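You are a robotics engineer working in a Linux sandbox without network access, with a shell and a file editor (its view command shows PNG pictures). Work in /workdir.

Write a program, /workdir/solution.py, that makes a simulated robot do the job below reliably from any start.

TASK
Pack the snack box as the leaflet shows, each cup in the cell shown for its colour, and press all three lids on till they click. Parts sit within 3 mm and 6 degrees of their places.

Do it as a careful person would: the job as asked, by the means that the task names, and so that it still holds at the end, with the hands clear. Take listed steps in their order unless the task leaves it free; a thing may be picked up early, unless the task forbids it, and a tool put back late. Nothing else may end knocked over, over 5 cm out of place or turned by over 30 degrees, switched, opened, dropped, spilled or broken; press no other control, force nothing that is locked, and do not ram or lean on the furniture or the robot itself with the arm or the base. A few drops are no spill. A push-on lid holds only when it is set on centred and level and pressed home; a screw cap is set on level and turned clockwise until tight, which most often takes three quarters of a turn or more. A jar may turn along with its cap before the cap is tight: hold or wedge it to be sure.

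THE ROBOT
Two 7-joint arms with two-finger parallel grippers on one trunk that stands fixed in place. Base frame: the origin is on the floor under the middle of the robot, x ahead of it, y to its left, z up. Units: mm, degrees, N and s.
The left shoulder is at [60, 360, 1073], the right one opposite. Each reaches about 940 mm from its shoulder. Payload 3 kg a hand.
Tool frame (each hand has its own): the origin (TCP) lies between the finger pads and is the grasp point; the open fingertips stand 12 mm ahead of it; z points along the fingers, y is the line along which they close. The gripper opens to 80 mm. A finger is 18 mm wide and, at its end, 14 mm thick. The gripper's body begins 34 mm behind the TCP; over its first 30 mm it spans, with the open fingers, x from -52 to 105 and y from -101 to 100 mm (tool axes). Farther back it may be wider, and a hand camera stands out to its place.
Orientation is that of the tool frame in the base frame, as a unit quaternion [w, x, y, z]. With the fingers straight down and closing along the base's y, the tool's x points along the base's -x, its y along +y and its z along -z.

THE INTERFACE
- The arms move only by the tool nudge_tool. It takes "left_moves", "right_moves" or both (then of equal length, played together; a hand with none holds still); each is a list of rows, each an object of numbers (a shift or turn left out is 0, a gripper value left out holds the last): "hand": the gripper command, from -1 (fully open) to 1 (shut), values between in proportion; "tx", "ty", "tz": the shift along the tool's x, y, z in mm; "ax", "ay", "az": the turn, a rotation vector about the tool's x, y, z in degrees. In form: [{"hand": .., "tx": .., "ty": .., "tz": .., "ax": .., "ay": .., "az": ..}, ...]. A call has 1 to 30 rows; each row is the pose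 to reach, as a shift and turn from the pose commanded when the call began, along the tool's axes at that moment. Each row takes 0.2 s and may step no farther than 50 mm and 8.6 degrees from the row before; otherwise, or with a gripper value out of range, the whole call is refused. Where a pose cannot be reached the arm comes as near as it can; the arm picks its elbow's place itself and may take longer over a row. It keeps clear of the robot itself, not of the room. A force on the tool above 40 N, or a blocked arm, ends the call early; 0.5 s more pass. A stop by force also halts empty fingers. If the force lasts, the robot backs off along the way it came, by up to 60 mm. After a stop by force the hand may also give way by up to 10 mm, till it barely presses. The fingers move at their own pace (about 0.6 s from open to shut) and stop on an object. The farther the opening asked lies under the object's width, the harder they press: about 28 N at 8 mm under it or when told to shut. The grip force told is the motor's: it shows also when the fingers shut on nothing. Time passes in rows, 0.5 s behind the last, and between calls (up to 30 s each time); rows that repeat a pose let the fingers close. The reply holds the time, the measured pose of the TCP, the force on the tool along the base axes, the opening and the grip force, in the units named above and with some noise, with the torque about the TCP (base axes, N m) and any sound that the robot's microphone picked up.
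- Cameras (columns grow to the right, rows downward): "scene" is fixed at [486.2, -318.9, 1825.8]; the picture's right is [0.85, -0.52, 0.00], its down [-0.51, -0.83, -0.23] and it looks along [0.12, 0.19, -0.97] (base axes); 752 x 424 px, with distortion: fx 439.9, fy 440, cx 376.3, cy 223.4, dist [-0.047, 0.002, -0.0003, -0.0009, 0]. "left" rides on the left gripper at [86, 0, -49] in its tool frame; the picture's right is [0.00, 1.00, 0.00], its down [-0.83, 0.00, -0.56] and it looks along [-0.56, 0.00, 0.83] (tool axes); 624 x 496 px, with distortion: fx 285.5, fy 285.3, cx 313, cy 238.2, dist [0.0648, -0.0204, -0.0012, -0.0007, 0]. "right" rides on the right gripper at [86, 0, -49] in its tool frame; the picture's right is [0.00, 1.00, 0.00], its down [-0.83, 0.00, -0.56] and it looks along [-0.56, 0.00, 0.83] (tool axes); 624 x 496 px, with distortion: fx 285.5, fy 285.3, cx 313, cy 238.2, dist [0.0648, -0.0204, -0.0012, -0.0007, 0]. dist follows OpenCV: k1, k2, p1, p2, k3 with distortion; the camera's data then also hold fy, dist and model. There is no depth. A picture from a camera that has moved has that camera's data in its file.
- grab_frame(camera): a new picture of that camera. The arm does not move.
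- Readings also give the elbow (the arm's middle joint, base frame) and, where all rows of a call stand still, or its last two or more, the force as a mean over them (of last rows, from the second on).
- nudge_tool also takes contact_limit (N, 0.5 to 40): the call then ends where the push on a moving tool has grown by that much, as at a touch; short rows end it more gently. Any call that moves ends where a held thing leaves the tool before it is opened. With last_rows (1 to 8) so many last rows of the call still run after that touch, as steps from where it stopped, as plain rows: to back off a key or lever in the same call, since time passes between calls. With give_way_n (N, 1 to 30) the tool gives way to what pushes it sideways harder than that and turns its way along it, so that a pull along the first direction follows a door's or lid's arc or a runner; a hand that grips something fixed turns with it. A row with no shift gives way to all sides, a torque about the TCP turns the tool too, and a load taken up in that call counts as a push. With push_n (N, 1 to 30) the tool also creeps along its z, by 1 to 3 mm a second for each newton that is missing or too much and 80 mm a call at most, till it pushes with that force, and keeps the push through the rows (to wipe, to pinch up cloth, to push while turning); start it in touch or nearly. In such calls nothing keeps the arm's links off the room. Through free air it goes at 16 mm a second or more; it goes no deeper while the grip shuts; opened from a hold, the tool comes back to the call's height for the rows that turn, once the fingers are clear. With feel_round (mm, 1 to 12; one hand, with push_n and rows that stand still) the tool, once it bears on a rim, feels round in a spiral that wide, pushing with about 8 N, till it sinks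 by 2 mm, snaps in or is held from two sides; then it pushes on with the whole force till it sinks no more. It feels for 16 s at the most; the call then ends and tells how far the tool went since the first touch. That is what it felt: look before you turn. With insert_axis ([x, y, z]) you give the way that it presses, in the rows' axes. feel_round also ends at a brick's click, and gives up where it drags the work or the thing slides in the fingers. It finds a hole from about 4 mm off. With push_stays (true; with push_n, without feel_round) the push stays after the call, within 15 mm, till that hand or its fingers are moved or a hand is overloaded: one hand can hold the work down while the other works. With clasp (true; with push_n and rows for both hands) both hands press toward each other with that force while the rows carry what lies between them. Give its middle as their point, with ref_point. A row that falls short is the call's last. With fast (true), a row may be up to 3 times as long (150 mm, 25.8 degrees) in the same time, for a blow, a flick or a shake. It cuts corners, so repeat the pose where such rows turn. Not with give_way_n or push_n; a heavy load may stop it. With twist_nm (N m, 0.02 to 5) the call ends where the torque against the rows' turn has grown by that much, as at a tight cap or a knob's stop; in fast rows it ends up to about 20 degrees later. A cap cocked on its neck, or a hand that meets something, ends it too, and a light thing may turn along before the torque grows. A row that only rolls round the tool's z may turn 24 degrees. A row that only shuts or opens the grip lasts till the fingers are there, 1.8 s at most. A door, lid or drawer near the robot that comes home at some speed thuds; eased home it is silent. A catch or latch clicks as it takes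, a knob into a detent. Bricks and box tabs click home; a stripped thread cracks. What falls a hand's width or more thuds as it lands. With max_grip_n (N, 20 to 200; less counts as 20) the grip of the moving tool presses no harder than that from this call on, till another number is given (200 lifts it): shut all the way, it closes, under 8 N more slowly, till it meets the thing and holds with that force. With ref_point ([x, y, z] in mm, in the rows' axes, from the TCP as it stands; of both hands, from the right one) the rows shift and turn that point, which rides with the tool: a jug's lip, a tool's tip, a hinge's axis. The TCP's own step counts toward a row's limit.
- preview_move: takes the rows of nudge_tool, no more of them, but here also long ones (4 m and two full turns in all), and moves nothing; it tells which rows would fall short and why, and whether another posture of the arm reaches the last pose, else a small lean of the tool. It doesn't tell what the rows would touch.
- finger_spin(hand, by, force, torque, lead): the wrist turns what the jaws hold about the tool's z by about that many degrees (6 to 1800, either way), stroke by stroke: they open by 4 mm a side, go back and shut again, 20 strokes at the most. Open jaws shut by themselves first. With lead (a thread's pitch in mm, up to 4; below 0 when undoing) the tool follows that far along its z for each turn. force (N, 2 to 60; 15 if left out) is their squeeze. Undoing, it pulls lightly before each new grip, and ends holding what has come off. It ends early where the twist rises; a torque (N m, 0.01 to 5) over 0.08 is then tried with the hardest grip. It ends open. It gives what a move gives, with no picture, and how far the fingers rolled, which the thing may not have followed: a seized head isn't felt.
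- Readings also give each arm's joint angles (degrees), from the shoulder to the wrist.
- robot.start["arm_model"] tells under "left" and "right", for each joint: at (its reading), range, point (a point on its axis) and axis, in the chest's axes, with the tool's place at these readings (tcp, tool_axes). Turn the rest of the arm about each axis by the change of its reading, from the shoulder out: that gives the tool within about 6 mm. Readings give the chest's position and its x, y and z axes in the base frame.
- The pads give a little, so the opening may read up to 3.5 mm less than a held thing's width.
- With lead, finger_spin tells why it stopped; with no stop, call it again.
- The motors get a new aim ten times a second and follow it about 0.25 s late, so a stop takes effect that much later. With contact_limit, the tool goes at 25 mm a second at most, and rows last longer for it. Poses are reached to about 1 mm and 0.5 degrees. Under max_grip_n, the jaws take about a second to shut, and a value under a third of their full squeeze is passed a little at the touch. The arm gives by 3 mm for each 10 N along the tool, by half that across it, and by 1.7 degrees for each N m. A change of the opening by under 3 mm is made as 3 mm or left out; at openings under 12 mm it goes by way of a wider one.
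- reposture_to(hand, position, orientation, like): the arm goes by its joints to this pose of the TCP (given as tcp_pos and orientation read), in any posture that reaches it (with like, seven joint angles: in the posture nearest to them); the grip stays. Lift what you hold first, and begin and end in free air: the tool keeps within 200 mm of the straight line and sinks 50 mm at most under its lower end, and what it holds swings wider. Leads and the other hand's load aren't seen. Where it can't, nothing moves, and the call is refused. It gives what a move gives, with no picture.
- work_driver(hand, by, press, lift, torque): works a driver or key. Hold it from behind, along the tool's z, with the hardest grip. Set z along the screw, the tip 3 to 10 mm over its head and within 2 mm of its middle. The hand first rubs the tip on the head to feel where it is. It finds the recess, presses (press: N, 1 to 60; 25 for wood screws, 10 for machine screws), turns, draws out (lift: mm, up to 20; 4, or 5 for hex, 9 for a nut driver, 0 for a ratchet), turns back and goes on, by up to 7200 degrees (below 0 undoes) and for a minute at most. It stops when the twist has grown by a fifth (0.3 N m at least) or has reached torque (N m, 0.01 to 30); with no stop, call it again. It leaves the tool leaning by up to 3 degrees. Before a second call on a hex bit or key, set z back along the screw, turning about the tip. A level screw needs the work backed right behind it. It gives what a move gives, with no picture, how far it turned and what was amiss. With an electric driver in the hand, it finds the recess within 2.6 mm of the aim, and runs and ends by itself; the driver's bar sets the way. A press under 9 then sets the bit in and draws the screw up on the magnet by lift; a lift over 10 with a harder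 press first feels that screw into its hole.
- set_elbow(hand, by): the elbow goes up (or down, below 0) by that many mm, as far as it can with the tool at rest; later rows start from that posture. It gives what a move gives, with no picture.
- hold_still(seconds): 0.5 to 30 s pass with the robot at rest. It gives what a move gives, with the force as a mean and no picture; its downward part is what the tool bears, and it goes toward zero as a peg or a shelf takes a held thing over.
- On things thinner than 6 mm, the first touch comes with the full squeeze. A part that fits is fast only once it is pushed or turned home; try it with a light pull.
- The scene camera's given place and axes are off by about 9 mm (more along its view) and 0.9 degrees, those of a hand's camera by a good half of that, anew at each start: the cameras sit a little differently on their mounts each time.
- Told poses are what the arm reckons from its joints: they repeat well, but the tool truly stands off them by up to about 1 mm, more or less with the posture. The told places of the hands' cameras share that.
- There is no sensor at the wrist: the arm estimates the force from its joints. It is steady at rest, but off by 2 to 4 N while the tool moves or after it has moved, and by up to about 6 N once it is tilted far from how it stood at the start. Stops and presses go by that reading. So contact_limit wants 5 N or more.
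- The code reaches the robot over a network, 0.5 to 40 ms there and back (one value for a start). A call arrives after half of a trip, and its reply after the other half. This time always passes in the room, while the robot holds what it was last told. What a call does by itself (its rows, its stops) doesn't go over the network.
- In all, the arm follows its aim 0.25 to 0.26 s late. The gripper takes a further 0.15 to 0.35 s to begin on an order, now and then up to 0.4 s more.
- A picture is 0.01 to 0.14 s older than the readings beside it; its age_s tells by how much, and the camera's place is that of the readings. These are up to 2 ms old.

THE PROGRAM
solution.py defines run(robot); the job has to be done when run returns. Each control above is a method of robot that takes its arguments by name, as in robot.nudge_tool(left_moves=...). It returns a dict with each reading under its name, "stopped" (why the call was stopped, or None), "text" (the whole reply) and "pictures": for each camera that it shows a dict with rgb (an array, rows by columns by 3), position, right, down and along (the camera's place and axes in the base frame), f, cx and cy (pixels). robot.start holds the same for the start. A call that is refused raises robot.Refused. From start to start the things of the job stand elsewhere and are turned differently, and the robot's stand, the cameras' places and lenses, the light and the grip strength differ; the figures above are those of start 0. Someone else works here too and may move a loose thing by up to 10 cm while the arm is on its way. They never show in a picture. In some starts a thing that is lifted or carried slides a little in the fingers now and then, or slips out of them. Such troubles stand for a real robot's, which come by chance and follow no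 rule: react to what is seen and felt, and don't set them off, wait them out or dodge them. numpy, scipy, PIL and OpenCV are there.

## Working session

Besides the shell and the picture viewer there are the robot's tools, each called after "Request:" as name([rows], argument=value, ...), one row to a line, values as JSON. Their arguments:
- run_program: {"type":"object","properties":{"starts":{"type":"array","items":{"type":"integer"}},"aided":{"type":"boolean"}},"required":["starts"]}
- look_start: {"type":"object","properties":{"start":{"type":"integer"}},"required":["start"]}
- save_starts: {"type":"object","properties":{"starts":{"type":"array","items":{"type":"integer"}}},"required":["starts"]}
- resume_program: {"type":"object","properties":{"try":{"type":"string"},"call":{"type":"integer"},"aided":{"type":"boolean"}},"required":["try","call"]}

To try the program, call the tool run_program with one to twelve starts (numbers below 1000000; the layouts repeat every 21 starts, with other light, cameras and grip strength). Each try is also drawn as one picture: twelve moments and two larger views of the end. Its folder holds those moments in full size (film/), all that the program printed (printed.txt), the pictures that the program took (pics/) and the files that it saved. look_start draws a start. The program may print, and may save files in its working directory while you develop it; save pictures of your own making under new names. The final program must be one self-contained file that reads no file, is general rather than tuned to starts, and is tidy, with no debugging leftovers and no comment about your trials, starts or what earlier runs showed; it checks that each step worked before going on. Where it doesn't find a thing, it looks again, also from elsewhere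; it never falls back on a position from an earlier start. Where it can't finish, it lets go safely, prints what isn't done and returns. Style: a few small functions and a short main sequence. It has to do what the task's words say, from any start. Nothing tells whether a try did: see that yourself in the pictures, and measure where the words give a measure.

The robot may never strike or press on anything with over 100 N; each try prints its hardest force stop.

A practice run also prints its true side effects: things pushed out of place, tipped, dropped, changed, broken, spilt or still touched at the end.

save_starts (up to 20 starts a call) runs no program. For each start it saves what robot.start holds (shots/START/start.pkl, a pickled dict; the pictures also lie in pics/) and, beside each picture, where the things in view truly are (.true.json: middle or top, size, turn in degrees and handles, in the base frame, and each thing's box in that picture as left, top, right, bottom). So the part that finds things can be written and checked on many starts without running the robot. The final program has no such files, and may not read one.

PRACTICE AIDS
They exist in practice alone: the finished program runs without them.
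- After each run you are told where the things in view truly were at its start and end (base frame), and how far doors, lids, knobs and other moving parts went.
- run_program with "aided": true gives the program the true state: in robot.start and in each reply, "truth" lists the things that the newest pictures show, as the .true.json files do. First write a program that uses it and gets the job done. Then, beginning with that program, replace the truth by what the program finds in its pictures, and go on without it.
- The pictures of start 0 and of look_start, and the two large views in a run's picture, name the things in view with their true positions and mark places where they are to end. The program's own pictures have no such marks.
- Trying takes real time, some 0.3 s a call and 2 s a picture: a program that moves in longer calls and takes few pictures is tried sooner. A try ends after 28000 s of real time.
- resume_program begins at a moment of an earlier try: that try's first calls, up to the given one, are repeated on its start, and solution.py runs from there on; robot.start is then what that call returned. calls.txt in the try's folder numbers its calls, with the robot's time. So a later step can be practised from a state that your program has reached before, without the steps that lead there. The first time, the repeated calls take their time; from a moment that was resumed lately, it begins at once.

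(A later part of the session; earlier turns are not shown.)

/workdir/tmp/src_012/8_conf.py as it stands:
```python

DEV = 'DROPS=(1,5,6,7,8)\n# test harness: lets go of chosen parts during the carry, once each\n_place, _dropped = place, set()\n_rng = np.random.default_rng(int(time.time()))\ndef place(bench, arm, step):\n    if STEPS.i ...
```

```bash
cd /workdir && cat src/3_arm.py src/4_table.py
```

```text
# ---------------------------------------------------------------- moving

ROW = ("tx", "ty", "tz", "ax", "ay", "az")
CLEAR = TABLE + 82  # all that stands on the table ends below this height
AIM = 34  # the camera looks across the fingers at this angle
SPAN = 712  # the wrist gets this far from the shoulder
HAND, PALM = np.vstack(hand_pieces(80)), np.vstack(hand_pieces(80)[6:])


class Arm:
    """One arm with its gripper and camera."""

    def __init__(self, robot, side):
        self.robot, self.side, self.sign = robot, side, 1 if side == "left" else -1
        self.read(robot.start)
        picture, camera = robot.start["pictures"][side], np.eye(4)
        camera[:3] = np.transpose([picture[key] for key in ("right", "down", "along", "position")])
        self.mount = pose(*screw(inv(self.pose) @ camera).reshape(2, 3))
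        self.shoulder = np.add(robot.start["chest position"], robot.start["arm_model"][side]["point"][1])
        self.aim, self.load, self.calibrated, self.clicked = self.pose, None, False, False
        self.far, self.wall, self.balance = np.inf, -np.inf, None

    def read(self, reply):
        w, x, y, z = reply[f"{self.side}_orientation"]
        turn = Rotation.from_quat([x, y, z, w]).as_rotvec(degrees=True)
        self.pose = pose(reply[f"{self.side}_tcp_pos"], turn)
        self.opening, self.elbow = reply[f"{self.side}_opening"], np.array(reply[f"{self.side}_elbow"])
        self.joints = reply[f"{self.side}_joint angles"]

    def send(self, rows, **options):
        """Play rows; True where they ended at a touch that was asked for."""
        reply = self.robot.nudge_tool(**{f"{self.side}_moves": rows}, **options)
        self.read(reply)
        stop = reply["stopped"] or ""
        aim = self.aim @ pose(*np.reshape([rows[-1].get(key, 0) for key in ROW], (2, 3)))
        trust = 1 if stop or gap(aim, self.pose) > 3 or "push_n" in options else .2
        self.aim = aim @ pose(*screw(inv(aim) @ self.pose).reshape(2, 3) * trust)
        self.clicked |= "snap" in str(reply.get("heard"))
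        if self.load and ("left the tool" in stop or self.opening < max(self.load.width - 5, 1.2)):
            self.load = None
            raise Trouble(f"it slipped out of the {self.side} hand", self.pose[:3, 3])
        if stop and "as was asked" not in stop:
            raise Trouble(stop)
        return bool(stop)

    def wrist(self, T):
        """The wrist's middle, from the shoulder, its axis and the forearm's direction at this pose."""
        flange = T[:3, 3] - 207 * T[:3, 2] - self.shoulder
        axis = unit(np.cross((0, 0, 1), flange))
        for _ in range(3):
            hub = flange - 88 * np.cross(T[:3, 2], axis)
            span, level = norm(hub), norm(hub[:2])
            bend = .21 + np.arccos(min(1, (span ** 2 + 393 ** 2 - 327 ** 2) / (2 * 393 * span)))
            slope = np.arctan2(hub[2], level) - bend
            forearm = np.array([*hub[:2] / level * np.cos(slope), np.sin(slope)])
            axis = unit(np.cross(forearm, T[:3, 2]))
        return hub, axis, forearm

    def twist(self, T):
        """The last joint's angle from the middle of its range."""
        across = self.wrist(T)[1] @ T[:3, :3]
        return wrap(np.degrees(np.arctan2(-across[0], across[1])) + 45 * self.sign)

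    def bearing(self, point):
        return azimuth(point[:2] - self.shoulder[:2])

    def strain(self, T):
        """How far a pose lies beyond easy reach or past the parts, toward the leaflet or the wall."""
        x, y, z = apply(T, HAND).T
        hub, axis, forearm = self.wrist(T)
        bend, swivel = np.degrees(np.arccos(np.clip(
            [forearm @ T[:3, 2], axis @ unit(np.cross((0, 0, 1), hub))], -1, 1)))
        return np.clip([norm(hub) - SPAN, (310 - norm(hub)) / 2, abs(self.twist(T)) - 150, 1.5 * (24 - bend),
                        swivel - 110, max(x - .8 * (z - TABLE)) - self.far, self.wall - min(y)], 0, None).sum()

    def drawn_in(self, T, span):
        """The nearest pose at which the wrist is no farther out than that."""
        hub = self.wrist(T)[0]
        return pose(-unit(hub) * (1, 1, 0) * 1.1 * max(0, norm(hub) - span)) @ T

    def path(self, goal, pace):
        """Poses on the straight way to a goal, turning about the vertical the way the wrist can."""
        start, goal = self.aim, self.drawn_in(goal, SPAN + 12)
        way = goal[:3, 3] - start[:3, 3]
        _, _, z, w = Rotation.from_matrix((goal @ inv(start))[:3, :3]).as_quat()
        swing = wrap(2 * np.degrees(np.arctan2(z, w)), self.twist(goal) - self.twist(start))
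        lean = screw(inv(flat(0, 0, 0, swing) @ start) @ goal)[3:]
        angle = abs(swing) + norm(lean)
        count = 1 + int(max(norm(way) / pace + angle / 16, angle / 8))
        for part in np.arange(1, count) / count:
            T = flat(0, 0, 0, swing * part) @ start @ pose(turn=lean * part)
            T[:3, 3] = start[:3, 3] + way * part
            yield self.drawn_in(T, SPAN + 4)
        yield from (goal, goal)

    def move(self, goal, pace=40, **options):
        """Go straight to a pose, pace mm to a row; True where a touch ended the move."""
        for _ in range(5):
            rows = [dict(zip(ROW, screw(inv(self.aim) @ T).tolist())) for T in self.path(goal, pace)]
            if self.send(rows[:21], **options):
                return True
            if len(rows) <= 21:
                break
        return False

    def reach(self, goal, pace=15):
        self.move(goal, pace)
        if gap(self.pose, goal) > 3.5:
            raise Trouble(f"the {self.side} arm falls short of a pose")

    def lifted(self, T):
        """That pose, high enough for the hand and its load to pass over the table's things."""
        points = np.vstack([HAND, apply(self.load.held, np.vstack(self.load.kind.body))]) if self.load else HAND
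        return raised(T, max(0, CLEAR - apply(T, points)[:, 2].min()))

    def travel(self, goal):
        near = gap(self.aim, pose((*goal[:2, 3], self.aim[2, 3])) @ pose(turn=screw(goal)[3:])) < 20
        for T in [] if near else [self.lifted(self.aim), self.lifted(goal)]:
            if min(gap(T, self.aim), gap(T, goal)) > 2:
                self.move(T, 25 if self.load else 40)
        self.move(goal, 25 if self.load else 40)
        if abs(np.cross(unit(self.wrist(goal)[0] * (1, 1, 0)), self.elbow - self.shoulder)[2]) > 45:
            self.read(self.robot.set_elbow(hand=self.side, by=100))
            self.aim = self.pose
        if abs(self.joints[4]) > 125 or self.joints[5] < 0:
            self.unwind(goal)

    def unwind(self, goal):
        """Bring a wrist that has flipped over back to its usual posture."""
        high = raised(self.lifted(goal), 80)
        self.move(raised(self.aim, 80))
        x, y, z, w = Rotation.from_matrix(high[:3, :3]).as_quat()
        with suppress(self.robot.Refused):
            self.read(self.robot.reposture_to(hand=self.side, position=high[:3, 3].tolist(), orientation=[w, x, y, z],
                                              like=list(self.robot.start[f"{self.side}_joint angles"])))
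        self.aim = self.pose
        self.move(goal, 25)

    def grip(self, opening):
        self.load = None
        self.send([{"hand": float(np.clip(1 - opening / 40, -1, 1))}] * 3)

    def look(self):
        return View(self.robot.grab_frame(camera=self.side)["pictures"][self.side], self)

    def vantage(self, point, distance, turns=(0, -60, -120, -170, 60), steepest=10):
        """A steep view of a point that is in easy reach."""
        def view(turn, slant):
            T = down(point, self.bearing(point) + turn * self.sign, AIM - slant)
            return pose(point - apply(T @ self.mount, (0, 0, distance + max(0, slant - AIM) * 5))) @ T

        def cost(choice):
            T = view(*choice)
            return (self.strain(T) + choice[1] + abs(self.twist(T) - self.twist(self.aim)) / 30
                    + max(0, 360 - norm(self.wrist(T)[0])) / 4)

        return self.drawn_in(view(*min(product(turns, range(steepest, 65, 5)), key=cost)), SPAN)

    def look_from(self, T):
        if self.opening < 75:
            self.move(self.lifted(self.aim))
            self.grip(80)
        self.travel(T)
        return self.look()

# ---------------------------------------------------------------- the table

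class Bench:
    """Both arms and what they have found out about the table."""

    def __init__(self, robot):
        self.left, self.right = self.arms = Arm(robot, "left"), Arm(robot, "right")
        self.box, self.looker, self.last_seen = None, None, None
        self.loose, self.packed, self.tried, self.dragged, self.ledges = [], [], [], [], []

    def home(self, arm):
        """A pose out of the other arm's way, with the box in view."""
        x, y = (620, 0) if self.box is None else self.box[:2, 3]
        return down((max(540, x - 60), y + 20 + 350 * arm.sign, TABLE + 230), -90 * arm.sign, -12)

    def other(self, arm):
        return self.left if arm is self.right else self.right

    def use(self, arm):
        """Take the other arm out of this one's way."""
        other = self.other(arm)
        if gap(self.home(other), other.pose) > 30:
            other.travel(self.home(other))
        return arm

    def arm_for(self, point):
        return self.use(self.left if point[1] > self.box[1, 3] else self.right)

    def things(self):
        return [(BOX, self.box)] + self.loose + [(step.kind, self.box @ step.slot) for step in self.packed]

    def obstacles(self):
        return np.vstack([apply(T, edges(kind.body)) for kind, T in self.things()] + self.ledges)


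def box_shift(bench, view, least=.5):
    """Where the picture shows the box, if that is close to where it stood."""
    T = fit(BOX, bench.box, [view], (3, 3, 0, 0, 0, 1), (8, 5, 3, 2, 2))
    note("box", BOX, T, [view], bench.box)
    return T if view.arm.calibrated and support(view, BOX, T) > least else None


def find_box(bench, arm):
    """Look for the box where it was last seen, then from farther away."""
    spots = [(650, 0, 380), (520, 0, 380), (780, 0, 380), (650, 150 * arm.sign, 380)]
    if bench.box is not None:
        spots.insert(0, (*bench.box[:2, 3], 230))
    for x, y, distance in spots:
        view = arm.look_from(arm.vantage(np.array([x, y, TABLE + 40]), distance))
        T = None if bench.box is None else box_shift(bench, view)
        for T in [T] if T is not None else [T for _, T in detect(BOX, [view], (x, y), 350, TABLE)]:
            ahead = -90 if bench.box is None else heading(bench.box)
            bench.box = flat(*T[:2, 3], TABLE, heading(T) + 180 * (abs(wrap(heading(T) - ahead)) > 90))
            bench.looker = arm
            note("found", BOX, bench.box, [view])
            return view
    raise Lost("the box is not to be seen")


def calibrate(bench, arm):
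    """Find how the camera sits on the hand from several views of the box."""
    told = arm.mount
    for _ in range(3):
        find_box(bench, bench.use(arm))
        middle = apply(bench.box, (0, 0, 40))
        aside = apply(flat(0, 0, 0, arm.bearing(middle)), (0, 100, 0))
        views = [arm.look_from(arm.vantage(middle + side * aside, distance, [turn], slant))
                 for turn, slant, distance, side in (
                     (60, 20, 210, 0), (0, 34, 300, 0), (0, 20, 250, 1), (0, 20, 250, -1),
                     (0, 4, 190, 0), (-60, 20, 210, 0), (-120, 14, 230, 0), (-170, 20, 210, 0))]
        box, arm.mount = align(
            BOX, views, lambda x: (bench.box @ flat(*x[:2], 0, x[2]), told @ pose(x[3:6], x[6:])),
            (15, 15, 3, 6, 6, 12, 1, 1, 1), (30, 20, 12, 8, 5, 3, 2, 2))
        note("calib", BOX, box, views)
        if min(support(view, BOX, box) for view in views) > .6:
            bench.box, arm.calibrated = box, True
            return
        arm.mount = told
    raise Lost(f"the {arm.side} camera's pictures of the box do not agree")


def survey(bench, arm, middle):
    """Pictures of this arm's side of the table."""
    bench.use(arm)
    return [arm.look_from(arm.vantage(np.array([middle[0] + x, middle[1] + y * arm.sign, TABLE]), 330, [0]))
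            for x, y in ((-80, 220), (-60, 340), (120, 340), (100, 220))]


def take_stock(bench, views, middle):
    """Note the loose parts in both arms' pictures: the surest ones, and no more than the job takes."""
    wanted = [step.kind for step in STEPS]
    found = [(share, kind, T) for arm in bench.arms for kind in dict.fromkeys(wanted)
             for share, T in detect(kind, views[arm], middle + (30, 290 * arm.sign), 380, TABLE + TRAY)
             if on_table(views[arm], T)]
    for _, kind, T in sorted(found, key=lambda item: -item[0]):
        if kind in wanted and not any(covers(*thing, centre(kind, T), 5) for thing in bench.things()):
            wanted.remove(kind)
            bench.loose.append((kind, T))
    note("loose", [(k.name, desc(T)) for k, T in bench.loose])


def on_table(views, T, margin=-20):
    """Whether a pose lies that far within the table's top as the pictures show it."""
    grid = table_grid(T[:2, 3], 300, 10, TABLE)
    wood = np.nan_to_num([view.overhead("wood", grid) for view in views]).mean(0) > .3
    hull = cv2.convexHull(grid[wood][:, :2].astype(np.float32)) if wood.sum() > 2 else None
    return hull is not None and cv2.pointPolygonTest(hull, tuple(T[:2, 3]), True) > margin


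# ---------------------------------------------------------------- making the box reachable

def overreach(bench, box):
    """How far the box's cells lie beyond the reach of upright hands."""
    cells = apply(box, list(product((-67, 67), (-34, 34), [0])))
    return max(0, max(norm((cells - arm.shoulder)[:, :2], axis=1).max() for arm in bench.arms) - 775)


def crowding(box, points):
    """How much room is missing for a hand between the box and these points."""
    return max(0, 70 - (abs(apply(inv(box), points)[:, :2]) - (107, 74)).max(1).min())


def free_place(bench, views, part=((0, 0, 0),)):
    """The nearest pose of the box, on bare table and away from that part, at which both arms reach all its cells."""
    grid = table_grid(bench.box[:2, 3], 450, 5, TABLE)
    seen = np.nan_to_num([view.overhead("wood", grid) for view in views]).max(0)
    under_box = np.all(abs(apply(inv(bench.box), grid)[..., :2]) < (122, 89), axis=2)
    taken = cv2.medianBlur(((seen < .5) & ~under_box).astype(np.float32), 3)
    foot = np.array(list(product(np.linspace(-116, 116, 30), np.linspace(-83, 83, 22), [0])))

    def cost(step):
        stages = [pose((step[0] * share, step[1] * share, 0)) @ bench.box @ flat(0, 0, 0, step[2] * share)
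                  for share in (.5, 1)]
        blocked = sum(sample(taken, (apply(T, foot) - grid[0, 0])[None, :, :2] / 5).sum() for T in stages)
        return (overreach(bench, stages[1]) + .6 * crowding(stages[1], part) + 1.5 * blocked
                + .15 * norm(step[:2]) + .4 * abs(step[2]))

    x, y, turn = min(product(range(-250, 60, 10), range(-120, 121, 10), (-24, -12, 0, 12, 24)), key=cost)
    return pose((x, y, 0)) @ bench.box @ flat(0, 0, 0, turn)


def bring_box(bench, goal):
    """Slide the box to a pose, holding it by its wall."""
    holds = [down((x, y, BOX.tips + 12), yaw + flip) for flip in (0, 180)
             for x, y, yaw in ((0, 67.5, 0), (0, -67.5, 0), (100.5, 30, 90), (-100.5, -30, 90),
                               (100.5, -30, 90), (-100.5, 30, 90))]

    def cost(choice):
        arm, grasp = choice
        return sum(10 * arm.strain(raised(T @ grasp, 30)) + abs(arm.twist(T @ grasp)) / 30
                   + (T @ grasp)[0, 3] / 30 + abs(grasp[0, 3]) / 30 for T in (bench.box, goal))

    arm, grasp = min(product(bench.arms, holds), key=cost)
    find_box(bench, bench.use(arm))
    arm.travel(raised(bench.box @ grasp, 30))
    arm.grip(34)
    if not arm.move(bench.box @ grasp, 6, contact_limit=7):
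        arm.grip(0)
        arm.move(raised(goal @ grasp, .5), 10, contact_limit=12)
        bench.box = flat(*(arm.pose @ inv(grasp))[:2, 3], TABLE, heading(arm.pose @ inv(grasp)))
        arm.grip(24)
    arm.move(raised(arm.aim, 40))
    find_box(bench, arm)


def prepare(bench):
    """Find the box and the parts, bring the box within reach and calibrate the cameras on it."""
    first = find_box(bench, bench.use(bench.left))
    middle = bench.box[:2, 3]
    views = {arm: survey(bench, arm, middle) for arm in bench.arms}
    goal = free_place(bench, [first] + views[bench.left] + views[bench.right])
    note("bring", desc(bench.box), overreach(bench, bench.box), desc(goal), overreach(bench, goal))
    for _ in range(3):
        if overreach(bench, bench.box) - overreach(bench, goal) > 12:
            bring_box(bench, goal)
    for arm in bench.arms:
        calibrate(bench, arm)
    take_stock(bench, views, middle)
    x, y, _ = np.transpose([T[:3, 3] for _, T in bench.things()])
    for arm in bench.arms:
        arm.far, arm.wall = max(*x, x[0] + 110) + 60, min(y) - 110
```

```bash
cd /workdir && cat src/5_grasp.py
```

```text
# ---------------------------------------------------------------- choosing a hold

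HOPELESS = 200  # no hold is tried that costs more


def edges(pieces):
    """Points along the rims and sides of prisms."""
    points = []
    for piece in pieces:
        rings = piece.reshape(2, -1, 3)
        for a, b in zip(rings.swapaxes(0, 1), np.roll(rings, 1, axis=1).swapaxes(0, 1)):
            rims = np.linspace(a, b, 1 + int(norm(a[1] - b[1]) / 4), endpoint=False)
            points.append(np.linspace(rims[:, 0], rims[:, 1], 3).reshape(-1, 3))
    return np.vstack(points)


def ledges(view, kind, T):
    """Points on the trays round a part that has come to lie on the bare table."""
    corners, grid = apply(T, np.vstack(kind.body)), table_grid(T[:2, 3], 240, 3, TABLE + TRAY)
    if corners[:, 2].min() > TABLE + TRAY / 2:
        return []
    bare = np.nan_to_num([view.overhead(colour, grid) for colour in ("wood", "white", kind.colour)], nan=1).max(0)
    tray = cv2.medianBlur((bare < .3).astype(np.uint8), 3)
    cv2.fillConvexPoly(tray, cv2.convexHull(np.int32((corners - grid[0, 0])[:, :2] / 3 + .5)), 0)
    inner = cv2.erode(tray, np.ones((3, 3)))
    inner[::4, ::4] = 0
    return [grid[tray > inner]]


def clearance(hand, opening, obstacles):
    """The hand's least distance from the obstacles on its way in, negative where it hits one."""
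    points = apply(inv(hand), obstacles[norm(obstacles - hand[:3, 3], axis=1) < 160])
    return min(np.maximum(piece.min(0) - (0, 0, 50) - points, points - piece.max(0)).max(1).min(initial=50)
               for piece in hand_pieces(opening))


def awkwardness(bench, arm, hand, opening, obstacles):
    """What speaks against bringing the fingers to this pose, an earlier failure there included."""
    hub, axis, _ = arm.wrist(hand)
    offsets = obstacles - arm.shoulder - hub
    along = offsets @ axis
    wrist = np.maximum(norm(offsets - np.outer(along, axis), axis=1) - 60, abs(along - 37) - 100).min()
    body = apply(hand, PALM)[:, 2].min() - TABLE - TRAY
    room = min(wrist, body, clearance(hand, opening, obstacles))
    unlike = [norm(hand[:3, 3] - T[:3, 3]) + 40 * norm(np.cross(hand[:3, 1], T[:3, 1])) for T in bench.tried]
    return (4 * arm.strain(hand) + 15 * max(0, norm(hub) - SPAN - 8) + abs(arm.twist(hand)) / 90
            + 3 * max(0, 6 - room) + 20 * max(0, 2 - room) + sum(max(0, 50 - 2 * distance) for distance in unlike))


def hold(kind, pitch=0, aside=0):
    """The hand's pose on a part that it holds from above."""
    return down((-aside, 0, kind.tips + overhang(pitch)), 0, pitch)


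def overhang(pitch):
    """How far the fingertips of a pitched hand reach below its grasp point."""
    return 12 * np.cos(np.radians(pitch)) + 9 * abs(np.sin(np.radians(pitch)))


def plan_drop(arm, kind, held, place):
    """What the best turn of the part in its place costs, and that turn."""
    def cost(turn):
        hand = place @ turn @ inv(held)
        return 3 * arm.strain(hand) + abs(wrap(heading(hand) - arm.bearing(hand[:3, 3]))) / 30

    best = min((flat(0, 0, 0, turn) for turn in ((45, 135, 225, 315) if kind.round else (0, 180))), key=cost)
    return cost(best), best


def top_holds(bench, arm, step, asides=(0,)):
    """Holds from above, each with what it costs to set the part down with it."""
    kind = step.kind
    holds = [(hold(kind, pitch, aside), .3 * pitch + abs(aside) / 4)
             for pitch in range(0, 45 if kind.round else 25, 5) for aside in asides]
    return [(grasp, cost + plan_drop(arm, kind, inv(grasp), bench.box @ step.slot)[0]) for grasp, cost in holds]


def plan_grasp(bench, arm, step, T):
    """The best hold from above: its cost, the part's pose turned to suit it, and the hand's pose on that."""
    kind, obstacles = step.kind, bench.obstacles()

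    def cost(choice):
        turn, (grasp, drop) = choice
        hand = T @ flat(0, 0, 0, turn) @ grasp
        return (awkwardness(bench, arm, hand, kind.width + 16, obstacles) + drop
                + 15 * abs(hand[2, 1]) + 15 * max(0, -hand[2, 0]))

    choice = min(product(range(0, 360, 10 if kind.round else 180),
                         top_holds(bench, arm, step)), key=cost)
    note("grasp", choice[0], round(np.degrees(np.arcsin(choice[1][0][2, 0]))), round(cost(choice)))
    return cost(choice), T @ flat(0, 0, 0, choice[0]), choice[1][0]


def holds_on(kind, T):
    """Poses and widths at which a hand can close on a part: a fallen cup is taken near its foot,
    a lying divider by its long edges, and a leaning one is pinched at its top."""
    if not fallen(kind, T):
        return [(T @ flat(0, 0, 0, turn) @ hold(kind, pitch), kind.width)
                for turn in range(0, 360, 20 if kind.round else 180) for pitch in (0, 20)]
    ways = list(product((0, 180), (0, 15, 30)))
    if kind.round and tilt(T) > 150:
        return [(down(apply(T, (0, 0, 6)), yaw, pitch), 47) for yaw in range(0, 360, 20) for pitch in (0, 15)]
    if kind.round:
        return [(down(apply(T, (0, 0, 14)), azimuth(T[:3, 2]) + flip, pitch), 48) for flip, pitch in ways]
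    holds = []
    for (flip, pitch), x in product(ways, (-56, -40, 40, 56) + ((-85, 85) if kind is LONG else (-20, 20))):
        low, high = sorted(apply(T, [(x, 0, 0), (x, 0, kind.height)]), key=lambda end: end[2])
        if high[2] - low[2] < 21:
            tips, width = (*(low + high)[:2] / 2, low[2] - 4.5), norm((high - low)[:2])
        else:
            tips, width = high + (low - high) * 4.5 / (high - low)[2] - (0, 0, 4.5), kind.width
        holds.append((raised(down(tips, azimuth(T[:3, 0]) + flip, pitch), overhang(pitch)), width))
    return holds


def easiest_hold(bench, arm, kind, T, obstacles):
    """Its cost, the hand's pose and the width."""
    return min(((awkwardness(bench, arm, hand, width + 14, obstacles), hand, width)
                for hand, width in holds_on(kind, T)), key=lambda choice: choice[0])


def plan_drag(bench, arm, kind, T, view):
    """What it costs to draw a part to where it can be held, the shut hand's pose on it, and the shift."""
    obstacles, middle, points = bench.obstacles(), centre(kind, T), apply(T, edges(kind.body))
    frame = flat(*middle[:2], TABLE + 4, azimuth(T[:3, 2]) + 90 if fallen(kind, T) else heading(T))
    rest = frame @ kind.lying if fallen(kind, T) else frame
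    half, lowest = abs(apply(inv(frame), points)[:, :2]).max(0), points[:, 2].min()
    asides = ([frame[:3, 0] * half[0] * part for part in (0, .5, -.5)] if kind in DIVIDERS
              else [unit((arm.shoulder - middle) * (1, 1, 0)) * by for by in {0, 20 * (kind is DIP_LID)}])
    touches = [(backed(down(middle + aside, heading(frame) + yaw, pitch), 12), norm(aside) / 2 + pitch / 5)
               for aside, yaw, pitch in product(asides, range(0, 360, 30), (0, 20, 35))]
    touches = sorted(touches, key=lambda touch: awkwardness(bench, arm, touch[0], 0, obstacles) + touch[1])[:6]
    higher = obstacles[abs(obstacles[:, 2] - lowest - 20) < 17]

    def overlap(shift):
        return (half - abs(apply(inv(frame), higher - shift)[:, :2])).min(1).max(initial=0)

    def plan(shift, then):
        stages = np.vstack([np.linspace(0, shift, 9), np.linspace(shift, shift + then, 4)])
        efforts = [sum(awkwardness(bench, arm, pose(shift * part) @ hand, 0, obstacles) for part in (0, 1)) + extra
                   for hand, extra in touches]
        stuck = [unit(shift) @ unit(way) for start, way in bench.dragged if norm(start - middle) < 12]
        ends = [pose(shift * part + then) @ rest for part in (.6, 1)]  # the part may lag behind the fingers
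        cost = (sum(easiest_hold(bench, arm, kind, end, obstacles)[0] for end in ends) / 2 + min(efforts)
                + 4 * sum(max(0, overlap(stage) - overlap(0)) for stage in stages)
                + norm(shift) / 5 + norm(then) / 2 + 100 * np.sum(np.clip(stuck, 0, 1) ** 3))
        return cost, touches[np.argmin(efforts)][0], shift

    ways = [(apply(flat(0, 0, 0, yaw), (length, 0, 0)), np.zeros(3))
            for yaw in range(0, 360, 24) for length in (35, 60, 90)]
    if kind in DIVIDERS:  # out of a gap lengthwise, to be drawn sideways after that
        ways += [(frame[:3, 0] * x, frame[:3, 1] * y) for x in (-130, -90, -50, 50, 90, 130) for y in (-35, 35)]
    return min((plan(*way) for way in ways if on_table([view], pose(middle + sum(way)), 25)),
               key=lambda plan: plan[0], default=(np.inf, None, None))


def meetings(bench, giver, side, grasp):
    """Poses of a part in the air at which the two holds lean apart, each toward its own arm."""
    across = unit(grasp[:3, 2] - side[:3, 2]) * giver.sign
    up = (side[:3, 0] + grasp[:3, 0]) / 20 - grasp[:3, 2] - side[:3, 2]
    up = unit(up - across * (across @ up))
    turn = np.eye(4)
    turn[:3, :3] = np.cross(across, up), across, up
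    return [flat(x, bench.box[1, 3] + y * giver.sign, TABLE + 190, yaw) @ pose(turn=(0, lean, 0)) @ turn
            for x, y, yaw, lean in product((560, 620), (0, 110), (-30, 0, 30), (0, 20))]


def plan_handover(bench, giver, step, T):
    """The best handover: its cost, the first hold and its width, the second hold and its turn, where they meet."""
    kind, taker, obstacles = step.kind, bench.other(giver), bench.obstacles()
    holds = top_holds(bench, taker, step, [0] + [18, -18] * (kind in DIVIDERS) + [35, -35] * (kind is SHORT))
    sides = [(awkwardness(bench, giver, hand, width + 14, obstacles), inv(T) @ hand, width)
             for hand, width in holds_on(kind, T) if width > 10]
    pairs = []
    for first, side, width in sorted(sides, key=lambda item: item[0])[:20]:
        fingers = apply(side, edges(hand_pieces(width + 16)))
        turns = azimuth(side[:3, 1]) + np.arange(0, 360, 90) if kind.round else (0, 180)
        for (grasp, drop), turn in product(holds, [flat(0, 0, 0, turn) for turn in turns]):
            room = clearance(turn @ grasp, kind.width + 16, fingers)
            if room > 3:
                pairs.append((first + drop + max(0, 10 - room) + 10 * abs(side[2, 2]), side, width, grasp, turn))
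    plans = [(cost + 4 * giver.strain(at @ side) + 4 * taker.strain(at @ turn @ grasp)
              + taker.strain(backed(at @ turn @ grasp, 110)), side, width, grasp, turn, at)
             for cost, side, width, grasp, turn in sorted(pairs, key=lambda pair: pair[0])[:80]
             for at in meetings(bench, giver, side, turn @ grasp)]
    plan = min(plans, key=lambda plan: plan[0], default=[np.inf])
    note("handover", round(plan[0], 1), sorted(round(s[0]) for s in sides)[:3], *[screw(p)[:3].round() for p in plan if np.ndim(p)])
    return plan
```

```bash
cd /workdir && cat src/6_job.py src/8_conf.py src/9_dev.py
```

```text
# ---------------------------------------------------------------- finding and picking

@dataclass
class Load:
    """A part in the fingers: its pose in the tool frame, and the hand's pose that puts it back."""
    kind: Kind
    width: float
    held: np.ndarray
    source: np.ndarray


@dataclass(eq=False)
class Step:
    """A part, its place in the box's frame, and from how far above that it is let go."""
    kind: Kind
    slot: np.ndarray
    drop: float = 1
    pot: "Step" = None
    clicked: bool = False
    error: tuple = (0, 0)

    @property
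    def aim(self):
        """Where the part is taken: a dip lid goes to its pot as that was last seen."""
        return pose((*self.pot.error, 0)) @ self.slot if self.pot else self.slot


def strays(bench, kind, views, middle, radius):
    """Poses of parts of this kind that are not yet accounted for, each with how likely it is the lost one."""
    for view, (other, T) in product(views, bench.things()[1:]):
        if other.colour == kind.colour:
            view.hide(other.body, T, 9)
    note("search", kind, flat(*middle[:2], TABLE), views)
    return [(belief(kind, T, views) - norm(centre(kind, T) - bench.last_seen) / 2500
             - max(0, centre(kind, T)[0] - bench.left.far + 60) / 120, right_way_up(kind, T, views), views)
            for T in stray_poses(kind, views, middle, radius)
            if -4 < centre(kind, T)[2] - TABLE < 110 and on_table(views, T)]


def search(bench, kind):
    """Look for a part from three sides of the point where it was lost, then all over the table."""
    point, middle = bench.last_seen, bench.box[:2, 3]
    arm = bench.arm_for(point)
    views = [arm.look_from(arm.vantage(np.array([*point[:2], TABLE + 20]), 280, [turn], 15))
             for turn in (50, 0, -60)]
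    found = strays(bench, kind, views, point, 250)
    for arm in (arm, bench.other(arm)):
        if all(item[0] < .72 for item in found):
            found += strays(bench, kind, survey(bench, arm, middle), middle + (30, 250 * arm.sign), 380)
    share, T, views = max(found, key=lambda item: item[0], default=(0, None, None))
    if share > .6:
        note("stray", kind, T, views)
        return T
    others = [item for item in bench.loose if item[0].colour != kind.colour]
    if len(others) == len(bench.loose):
        raise Lost(f"the {kind.name} is not to be seen")
    bench.loose = others
    raise Trouble("it may lie on a part of its own colour")


def urgency(bench, kind, T):
    """Low for a part that is best taken first: near the box, on top of others, and not fallen over."""
    return norm(T[:2, 3] - bench.box[:2, 3]) - 10 * centre(kind, T)[2] + 450 * fallen(kind, T)


def locate(bench, kind):
    """The arm that is to fetch a part of this kind, its view of it and the part's pose."""
    known = [n for n, (other, _) in enumerate(bench.loose) if other is kind]
    if not known:
        raise Trouble("it has not been found yet", bench.box[:3, 3])
    _, guess = bench.loose.pop(min(known, key=lambda n: urgency(bench, *bench.loose[n])))
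    bench.last_seen = centre(kind, guess)
    arm = bench.arm_for(bench.last_seen)
    if bench.looker is not arm:
        find_box(bench, arm)
    view = arm.look_from(arm.vantage(bench.last_seen, 200 + kind.height / 2))
    T = settle(kind, guess, [view], .5)
    note("locate", kind, T, [view], guess)
    if support(view, kind, T) < (.6 if kind is LID else .5):
        raise Trouble("it is no longer where it was")
    return arm, view, T


def seize(bench, arm, kind, T, grasp, width, first):
    """Look at a part once more from close by and close the fingers on it."""
    arm.travel(backed(T @ grasp, 55))
    views, other = [first, arm.look()], bench.other(arm)
    for view in views:
        view.hide(hand_pieces(other.opening), other.pose)
    if other.load or covers(BOX, bench.box, T[:3, 3], 0):
        T = fit(kind, T, views, (2, 2, 2) + (2 if other.load else .5,) * 3, about=T @ kind.middle)
    else:
        T = settle(kind, T, views, 1)
    note("pick", kind, T, views)
    if min(support(view, kind, T) for view in views) < (.55 if kind is LID else .4):
        raise Trouble("it is no longer where it was")
    goal = T @ grasp
    bench.tried.append(goal)
    arm.grip(width + (14 if fallen(kind, T) else 16))
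    arm.reach(backed(goal, 50))
    touched = arm.move(goal, 2 if fallen(kind, T) else 4, contact_limit=7)
    if gap(arm.pose, goal) > 7:
        raise Trouble("the fingers did not get round it")
    if touched:
        arm.move(backed(arm.aim, -1.5))
    with suppress(Trouble):  # fingertips that rest on the table may trip the force stop as they close
        arm.grip(width - 9)
    if abs(arm.opening - width) > 4 or arm.opening < 1.2:
        raise Trouble("the fingers missed it")
    bench.tried.pop()
    arm.load = Load(kind, arm.opening, inv(grasp), goal)


def hand_over(bench, giver, kind, T, first, side, width, grasp, turn, meeting):
    """Take up a fallen part and pass it to the other hand, which takes it from its top."""
    taker = bench.other(giver)
    seize(bench, giver, kind, T, side, width, first)
    giver.move(raised(giver.aim, 110), 25)
    view = giver.look()
    side_now = inv(fit(kind, giver.pose @ inv(side), [view], (3, 1, 4, 10, 8, 2), (16, 10, 6, 4, 3, 2), giver.pose)) @ giver.pose
    note("lifted", kind, giver.pose @ inv(side_now), [view], giver.pose @ inv(side))
    giver.travel(meeting @ side)
    held = giver.pose @ inv(side_now) @ turn
    seize(bench, taker, kind, held, grasp, kind.width, taker.look_from(backed(held @ grasp, 110)))
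    taker.load.source = taker.drawn_in(flat(*centre(kind, T)[:2], TABLE + TRAY, heading(taker.aim)) @ grasp, SPAN)
    giver.grip(width + 16)
    giver.move(backed(giver.aim, 70), 20)
    return bench.use(taker)


def drag(bench, arm, hand, shift):
    """Set the shut fingers on a part that cannot be held where it is, and draw it aside."""
    bench.dragged.append((bench.last_seen, shift))
    arm.travel(raised(hand, 55))
    arm.grip(0)
    arm.move(raised(hand, -10), 3, contact_limit=6)
    arm.move(raised(arm.aim, -2.5))
    arm.move(pose(shift) @ arm.aim, 5, push_n=5, contact_limit=22)
    arm.move(raised(arm.aim, 50), 15)


def lay_aside(bench, arm, kind, T, first, hand, width):
    """Lift a part out of a tight spot and lay it on bare table."""
    grid = table_grid(bench.box[:2, 3], 400, 10, TABLE)
    bare = np.nan_to_num(arm.look_from(arm.vantage(bench.box[:3, 3], 400)).overhead("wood", grid)) > .5
    room = 10 * cv2.distanceTransform(bare.astype(np.uint8), cv2.DIST_L2, 3).clip(0, 9)
    foot = (*centre(kind, T)[:2], apply(T, np.vstack(kind.body))[:, 2].min())
    spots = [(pose(spot - foot) @ hand, free) for spot, free in zip(grid[bare], room[bare]) if free > room.max() - 25]
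    seize(bench, arm, kind, T, inv(T) @ hand, width, first)
    arm.load.source = min(spots, key=lambda spot: 2 * arm.strain(spot[0]) + gap(spot[0], hand) / 30 - spot[1])[0]


def make_room(bench, arm, points):
    """Slide the box away from a part that is beside it, as long as no cups keep the fingers off its wall."""
    if any(step.kind.round for step in bench.packed) or not 30 < crowding(bench.box, points) < 90:
        return False
    goal = free_place(bench, [arm.look_from(arm.vantage(bench.box[:3, 3], 400))], points)
    if crowding(goal, points) > crowding(bench.box, points) - 15:
        return False
    bring_box(bench, goal)
    return True


def work_free(bench, arm, kind, T, view, cost, easy):
    """Do what helps with a part that is hard to take where it is; it has to be looked for anew after that."""
    effort, *grasp = easiest_hold(bench, arm, kind, T, bench.obstacles())
    if fallen(kind, T) and effort < min(30, cost - 50):
        lay_aside(bench, arm, kind, T, view, *grasp)
        raise Trouble("it had to be laid aside first")
    if cost > 80 and make_room(bench, arm, apply(T, edges(kind.body))):
        raise Trouble("the box had to be moved away from it")
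    effort, *way = plan_drag(bench, arm, kind, T, view)
    note("drag", round(effort), way[1])
    if effort < HOPELESS and cost > min(effort + easy, HOPELESS):
        drag(bench, arm, *way)
        raise Trouble("it had to be drawn clear first", arm.pose[:3, 3])


def pick(bench, step):
    """Take the step's part; gives the arm that holds it."""
    kind = step.kind
    arm, view, T = locate(bench, kind)
    bench.ledges = ledges(view, kind, T)
    cost, *plan = (plan_handover if fallen(kind, T) else plan_grasp)(bench, arm, step, T)
    easy = 40 if kind in DIVIDERS and tilt(T) > 20 else 120
    if cost > easy:
        work_free(bench, arm, kind, T, view, cost, easy)
    if cost > HOPELESS:
        raise Lost(f"the hands cannot get at the {kind.name}")
    if fallen(kind, T):
        return hand_over(bench, arm, kind, T, view, *plan)
    seize(bench, arm, kind, *plan, kind.width, view)
    return arm


# ---------------------------------------------------------------- placing

def box_in_place(bench, arm):
    """Whether the box stands where it did; the other hand looks where the load blocks the view."""
    own = arm.load.kind not in (BLOCK, LID)
    view = (arm if own else bench.other(arm)).look()
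    view.hide(arm.load.kind.body, arm.pose @ arm.load.held, 14)
    if not own:
        view.hide(hand_pieces(arm.opening), arm.pose, 12)
    for step in bench.packed:
        if step.kind.round:
            view.hide(step.kind.body, bench.box @ step.slot)
    T = box_shift(bench, view, .5 if own else .25)
    if T is None or gap(T, bench.box) > 6:
        return False
    if own:
        bench.box = T
    return True


def way_in(arm, step, slot, held):
    """The hand's poses from over a place down to it. A divider dips one corner into its groove,
    feels for the wall there and only then comes level."""
    depth = TABLE + RIM - slot[2, 3]
    if step.kind not in DIVIDERS:
        return [raised(slot, up) @ inv(held) for up in (depth + 20, step.drop)]
    half = step.kind.pieces[0][:, 0].max()
    ways = [[slot @ pose((end * (half + out), 0, up + 7), (0, end * lean, 0)) @ pose((-end * half, 0, -7)) @ inv(held)
             for out, up, lean in ((-.3, depth + 15, 6), (-.3, depth - 7, 6), (2.2, depth - 7, 6),
                                   (1.2, depth - 7, 6), (1.2, depth - 8, 0), (1.2, step.drop, 0))]
            for end in (1, -1)]
    return min(ways, key=lambda way: arm.strain(way[0]))


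def lower(arm, step, slot):
    """Lower the load into a place; False where it lands on something on the way."""
    first, *way = way_in(arm, step, slot, arm.load.held)
    arm.reach(first)
    touched = any(arm.move(T, 2 if gap(T, arm.aim) < 24 else 4, contact_limit=7) for T in way)
    note("short by", touched, screw(inv(way[-1]) @ arm.pose))
    if touched and arm.pose[2, 3] - way[-1][2, 3] > (1.5 if step.kind is BLOCK else 20):
        arm.move(raised(arm.aim, max(0, first[2, 3] - arm.aim[2, 3])), 10)
        return False
    return True


def place(bench, arm, step):
    """Carry the load over its place and set it in, feeling about where it catches on an edge."""
    slot = step.aim @ plan_drop(arm, step.kind, arm.load.held, bench.box @ step.slot)[1]
    over = raised(slot, RIM + 25 - slot[2, 3]) @ inv(arm.load.held)
    bench.use(arm).travel(bench.box @ over)
    if not box_in_place(bench, arm):
        find_box(bench, bench.use(bench.other(arm)))
        bench.use(arm).travel(bench.box @ over)
    arm.clicked = False
    if not any(lower(arm, step, bench.box @ slot @ pose((x, y, 0)))
               for x, y in ((0, 0), (0, 1.2), (0, -1.2), (2, 0), (-2, 0))):
        raise Trouble("it does not go into its place")
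    bench.last_seen = arm.pose[:3, 3]
    release(arm)


def release(arm):
    arm.grip(arm.opening + (7 if arm.load and arm.load.kind is BLOCK else 10))
    arm.move(backed(arm.aim, 50), 15)


def let_go(bench):
    """Set down what a hand still holds, and lift the hands clear."""
    for arm in sorted(bench.arms, key=lambda arm: arm.load is not None):
        if arm.load:
            bench.use(arm).travel(raised(arm.load.source, 40))
            arm.move(raised(arm.load.source, -10), 4, contact_limit=7)
            bench.last_seen = arm.pose[:3, 3]
        if arm.opening < 75:
            release(arm)


def press(bench, arm, step):
    """Push on a lid's middle with the shut fingers, harder and harder till it clicks."""
    T = down(apply(bench.box @ step.aim, (0, 0, step.kind.height + 12)), heading(arm.pose))
    arm.grip(0)
    arm.reach(raised(T, 14))
    arm.move(raised(T, -4), 1, contact_limit=5)
    for force in (10, 15, 20, 25, 30, 30):
        if not arm.clicked:
            arm.send([{}] * 6, push_n=force)
            note("press", force, arm.clicked, arm.pose[2, 3] - T[2, 3])
    step.clicked = arm.clicked
    arm.move(raised(T, 30), 15)
    if not step.clicked:
        raise Trouble("it did not click")


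# ---------------------------------------------------------------- checking

def inspect(bench, arm, step):
    """A picture of a packed part, and its pose in the box's frame."""
    kind, T = step.kind, bench.box @ step.slot
    top, across = apply(T, (0, 0, kind.height)), (heading(T) + 90 - arm.bearing(T[:3, 3])) * arm.sign
    view = arm.look_from(arm.vantage(top, 200, (across, across + 180), 20) if kind in DIVIDERS
                         else arm.vantage(top, 200, steepest=0))
    box = box_shift(bench, view)
    if box is not None:
        bench.box, bench.looker = box, arm
    elif kind is not LID:
        view = find_box(bench, arm)
    spread = ((1, .3, 5, .3, 4, .3) if kind in DIVIDERS else (3, 3, 4, 3, 3, 3) if kind is BLOCK
              else (3, 3, .5, .5, .5, 3))
    T = fit(kind, bench.box @ step.slot, [view], spread)
    note("after", kind, T, [view], bench.box @ step.slot)
    return view, inv(bench.box) @ T


def seated(step, T):
    """Whether a pose in the box's frame is the step's place, near enough to be left or centred."""
    shift = T[:3, 3] - step.slot[:3, 3]
    square = step.kind.round or abs(wrap(2 * (heading(T) - heading(step.slot)))) < 10
    return max(abs(shift)) < 8 and shift[2] < 4 and tilt(T) < 5 and square


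def confirm(bench, arm, step):
    """Check that the part sits in its place, and slide a cup or a lidded pot to its cell's middle."""
    kind, bench.last_seen = step.kind, apply(bench.box, step.slot[:3, 3])
    for good in (1.3, 1.3, 1.8, 2.2, 2.8):
        view, T = inspect(bench, arm, step)
        if support(view, kind, bench.box @ T) < (.7 if kind.round else .4) or not seated(step, T):
            raise Trouble("it does not sit in its place")
        step.error = (T - step.slot)[:2, 3]
        if not kind.round or norm(step.error) < good:
            return
        note("centring", step.error)
        seize(bench, arm, kind, *plan_grasp(bench, arm, step, bench.box @ T)[1:], kind.width, view)
        arm.move(pose(-bench.box[:3, :2] @ step.error) @ arm.aim, 1)
        release(arm)
    raise Trouble("it does not stay in its cell's middle")


def account_for(bench, step, T):
    """Note a part that was found again: as loose, or as packed where it sits in a place of its kind."""
    for other in STEPS:
        if (other.kind is step.kind and other not in bench.packed and seated(other, inv(bench.box) @ T)
                and (other.clicked or other.kind not in LIDS)):
            return bench.packed.append(other)
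    bench.loose.append((step.kind, T))


# ---------------------------------------------------------------- the job

def pack(bench, step):
    """Get one part into its place, finding it again after each mishap."""
    for attempt in range(15):
        try:
            if attempt:
                let_go(bench)
                account_for(bench, step, search(bench, step.kind))
            if step in bench.packed:
                return confirm(bench, bench.arm_for(bench.last_seen), step) if step.kind.round else None
            arm = pick(bench, step)
            place(bench, arm, step)
            if step.kind in LIDS:
                press(bench, arm, step)
            confirm(bench, arm, step)
            return bench.packed.append(step)
        except Trouble as trouble:
            print(f"{step.kind.name}: {trouble}")
            bench.last_seen = bench.last_seen if trouble.point is None else trouble.point
            bench.packed, bench.looker = [other for other in bench.packed if other is not step], None
    raise Lost(f"the {step.kind.name} could not be packed")


POTS = [Step(POT, flat(0, y, DECK)) for y in (33.3, -33.3)]
STEPS = ([Step(SHORT, flat(x, 0, FLOOR, 90)) for x in (33, -33)]
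         + [Step(BLOCK, flat(x, 0, FLOOR, 90), drop) for x, drop in ((-66.3, 42), (0, 24), (66.3, 42))]
         + [Step(LONG, flat(0, 0, DECK))]
         + [Step(kind, flat(x, y, DECK)) for kind, x, y in (
             (OLIVE, -66.3, 33.3), (CHEESE, 66.3, -33.3), (CUCUMBER, 66.3, 33.3), (PEPPER, -66.3, -33.3))]
         + POTS + [Step(DIP_LID, raised(pot.slot, 36), 2, pot) for pot in POTS]
         + [Step(LID, flat(0, 0, 45), 2)])


def run(robot):
    bench = Bench(robot)
    try:
        prepare(bench)
        for step in STEPS:
            pack(bench, step)
    except (Lost, Trouble, robot.Refused) as reason:
        print(f"Stopped, as {reason}. Not done:", ", ".join(s.kind.name for s in STEPS if s not in bench.packed))
    with suppress(Trouble, robot.Refused):
        let_go(bench)
    for arm in bench.arms:
        with suppress(Trouble, robot.Refused):
            arm.travel(bench.home(arm))

DEV = 'DROPS=(0,1,5); P=.7; KEEP=(0,1,2,3,4,5)\n# test harness: lets go of chosen parts during the carry, once each\n_place, _dropped, ALL = place, set(), list(STEPS)\nSTEPS[:] = [ALL[n] for n in globals().get(\'KEEP\', range(15))]\n_rng = np.random.default_rng()\nDROPS = [n for n in DROPS if _rng.random() < globals().get("P", 1)]\ndef place(bench, arm, step):\n    if ALL.index(step) in DROPS and step not in _dropped:\n        _dropped.add(step)\n        start = arm.aim\n        way = list(arm.path(arm.lifted(start), 25))\n        arm.aim = way[-1]\n        slot = step.slot @ plan_drop(arm, step.kind, arm.load.held, bench.box @ step.slot)[1]\n        rest = list(arm.path(arm.lifted(bench.box @ slot @ inv(arm.load.held)), 25))\n        arm.aim = start\n        k = len(way) - 2 + int(_rng.random() ** 1.3 * len(rest) * .7)\n        poses = (way + rest)[:k + 4]\n        if step.kind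 in CUPS and globals().get(\'TIP\'):\n            k = max(k, len(way)); poses = (way + rest)[:k]\n            arm.move(poses[-1], 25); start = arm.aim\n            poses, k = [raised(start, 4 * n) @ pose(turn=(0, 8 * n, 0)) for n in (1, 2, 3, 4, 5, 5, 5, 5)], 5\n        rows = [dict(zip(ROW, screw(inv(start) @ T).tolist())) for T in poses]\n        for row in rows[k:]:\n            row[\'hand\'] = float(np.clip(1 - (arm.opening + 14) / 40, -1, 1))\n        arm.load = None\n        arm.send(rows[:30])\n        raise Trouble(f"TEST drop at row {k}/{len(way)}+{len(rest)}", arm.pose[:3, 3])\n    return _place(bench, arm, step)\n_pack = pack\ndef pack(bench, step):\n    try:\n        _pack(bench, step)\n    except Lost as e:\n        print("TEST gave up:", step.kind.name, e)\n        let_go(bench)\n        if step.kind in DIVIDERS + (BLOCK,) or step.kind is POT: raise\n'

# ---------------------------------------------------------------- practice-only logging
import pickle, sys, traceback, time
np.set_printoptions(linewidth=250, suppress=True, precision=1)
LOG, NOTES = [], []
def desc(T):
    return f"({T[0,3]:.1f},{T[1,3]:.1f},{T[2,3]:.1f}) y{heading(T):.1f} t{tilt(T):.1f}"
def note(what, *a):
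    if a and isinstance(a[0], Kind):
        kind, T, views = a[:3]
        s = f"{what} {kind.name} {desc(T)} sup {[round(float(support(v, kind, T)), 2) for v in views]}"
        if len(a) > 3: s += f" off {screw(inv(a[3]) @ T)}"
        truth = next((r['truth'] for n, k, r in LOG[::-1] if isinstance(r, dict) and 'truth' in r), None)
        if truth:
            truth = truth['things'] if isinstance(truth, dict) else truth
            mid = apply(T, (0, 0, 27 if kind is BOX else kind.height / 2))
            c = [t for t in truth if t['name'].endswith(kind.name)]
            if c:
                t = min(c, key=lambda t: norm(t['centre'] - mid))
                s += f" | true-est {t['centre'] - mid} y{t['yaw']} t{t['tilt']}"
        NOTES.append((what, kind.name, T, [(v.index, v.hand, v.arm.mount, v.gap) for v in views]))
        print(f"[{len(LOG)}] n{len(NOTES) - 1}", s)
    else:
        print(f"[{len(LOG)}]", what, *a)
_init = View.__init__
def _vinit(self, picture, arm):
    _init(self, picture, arm); self.index, self.gap = len(LOG) - 1, arm.opening
View.__init__ = _vinit
class Tap:
    def __init__(s, robot):
        s.robot, s.start, s.Refused = robot, robot.start, robot.Refused
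    def __getattr__(s, name):
        def call(**kw):
            r = getattr(s.robot, name)(**kw)
            LOG.append((name, kw, r))
            odd = [l for l in r['text'].split('\n') if not l.startswith(('t:', 'left_', 'right_', 'chest', 'taken', 'left joints', 'right joints'))]
            side = 'left' if 'left_moves' in kw else 'right'
            odd = [l for l in odd if not l.startswith("stops so far")]
            if name != "set_elbow" and odd or VERBOSE and name == 'nudge_tool' and (len(kw) > 1 or 'hand' in kw[side + '_moves'][0]):
                print(f"   [{len(LOG) - 1}] {side} t{r.get('t')}", {k: v for k, v in kw.items() if 'moves' not in k}, r.get(side + '_tcp_pos'), 'F', r.get(side + '_contact_force'), 'open', r.get(side + '_opening'), r.get(side + '_gripper_force'), ' / '.join(odd).replace(': the force on the tool changed by as much as was asked', ' TOUCH').split('; the commanded')[0][:230])
            return r
        return call
VERBOSE = False
exec(DEV)
_run = run
def run(robot):
    try:
        _run(Tap(robot))
    except Exception:
        traceback.print_exc(file=sys.stdout)
    pickle.dump((robot.start, LOG, NOTES), open('log.pkl', 'wb'))
    print('cpu', time.process_time(), '\n' + ' ' * 3000)
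```

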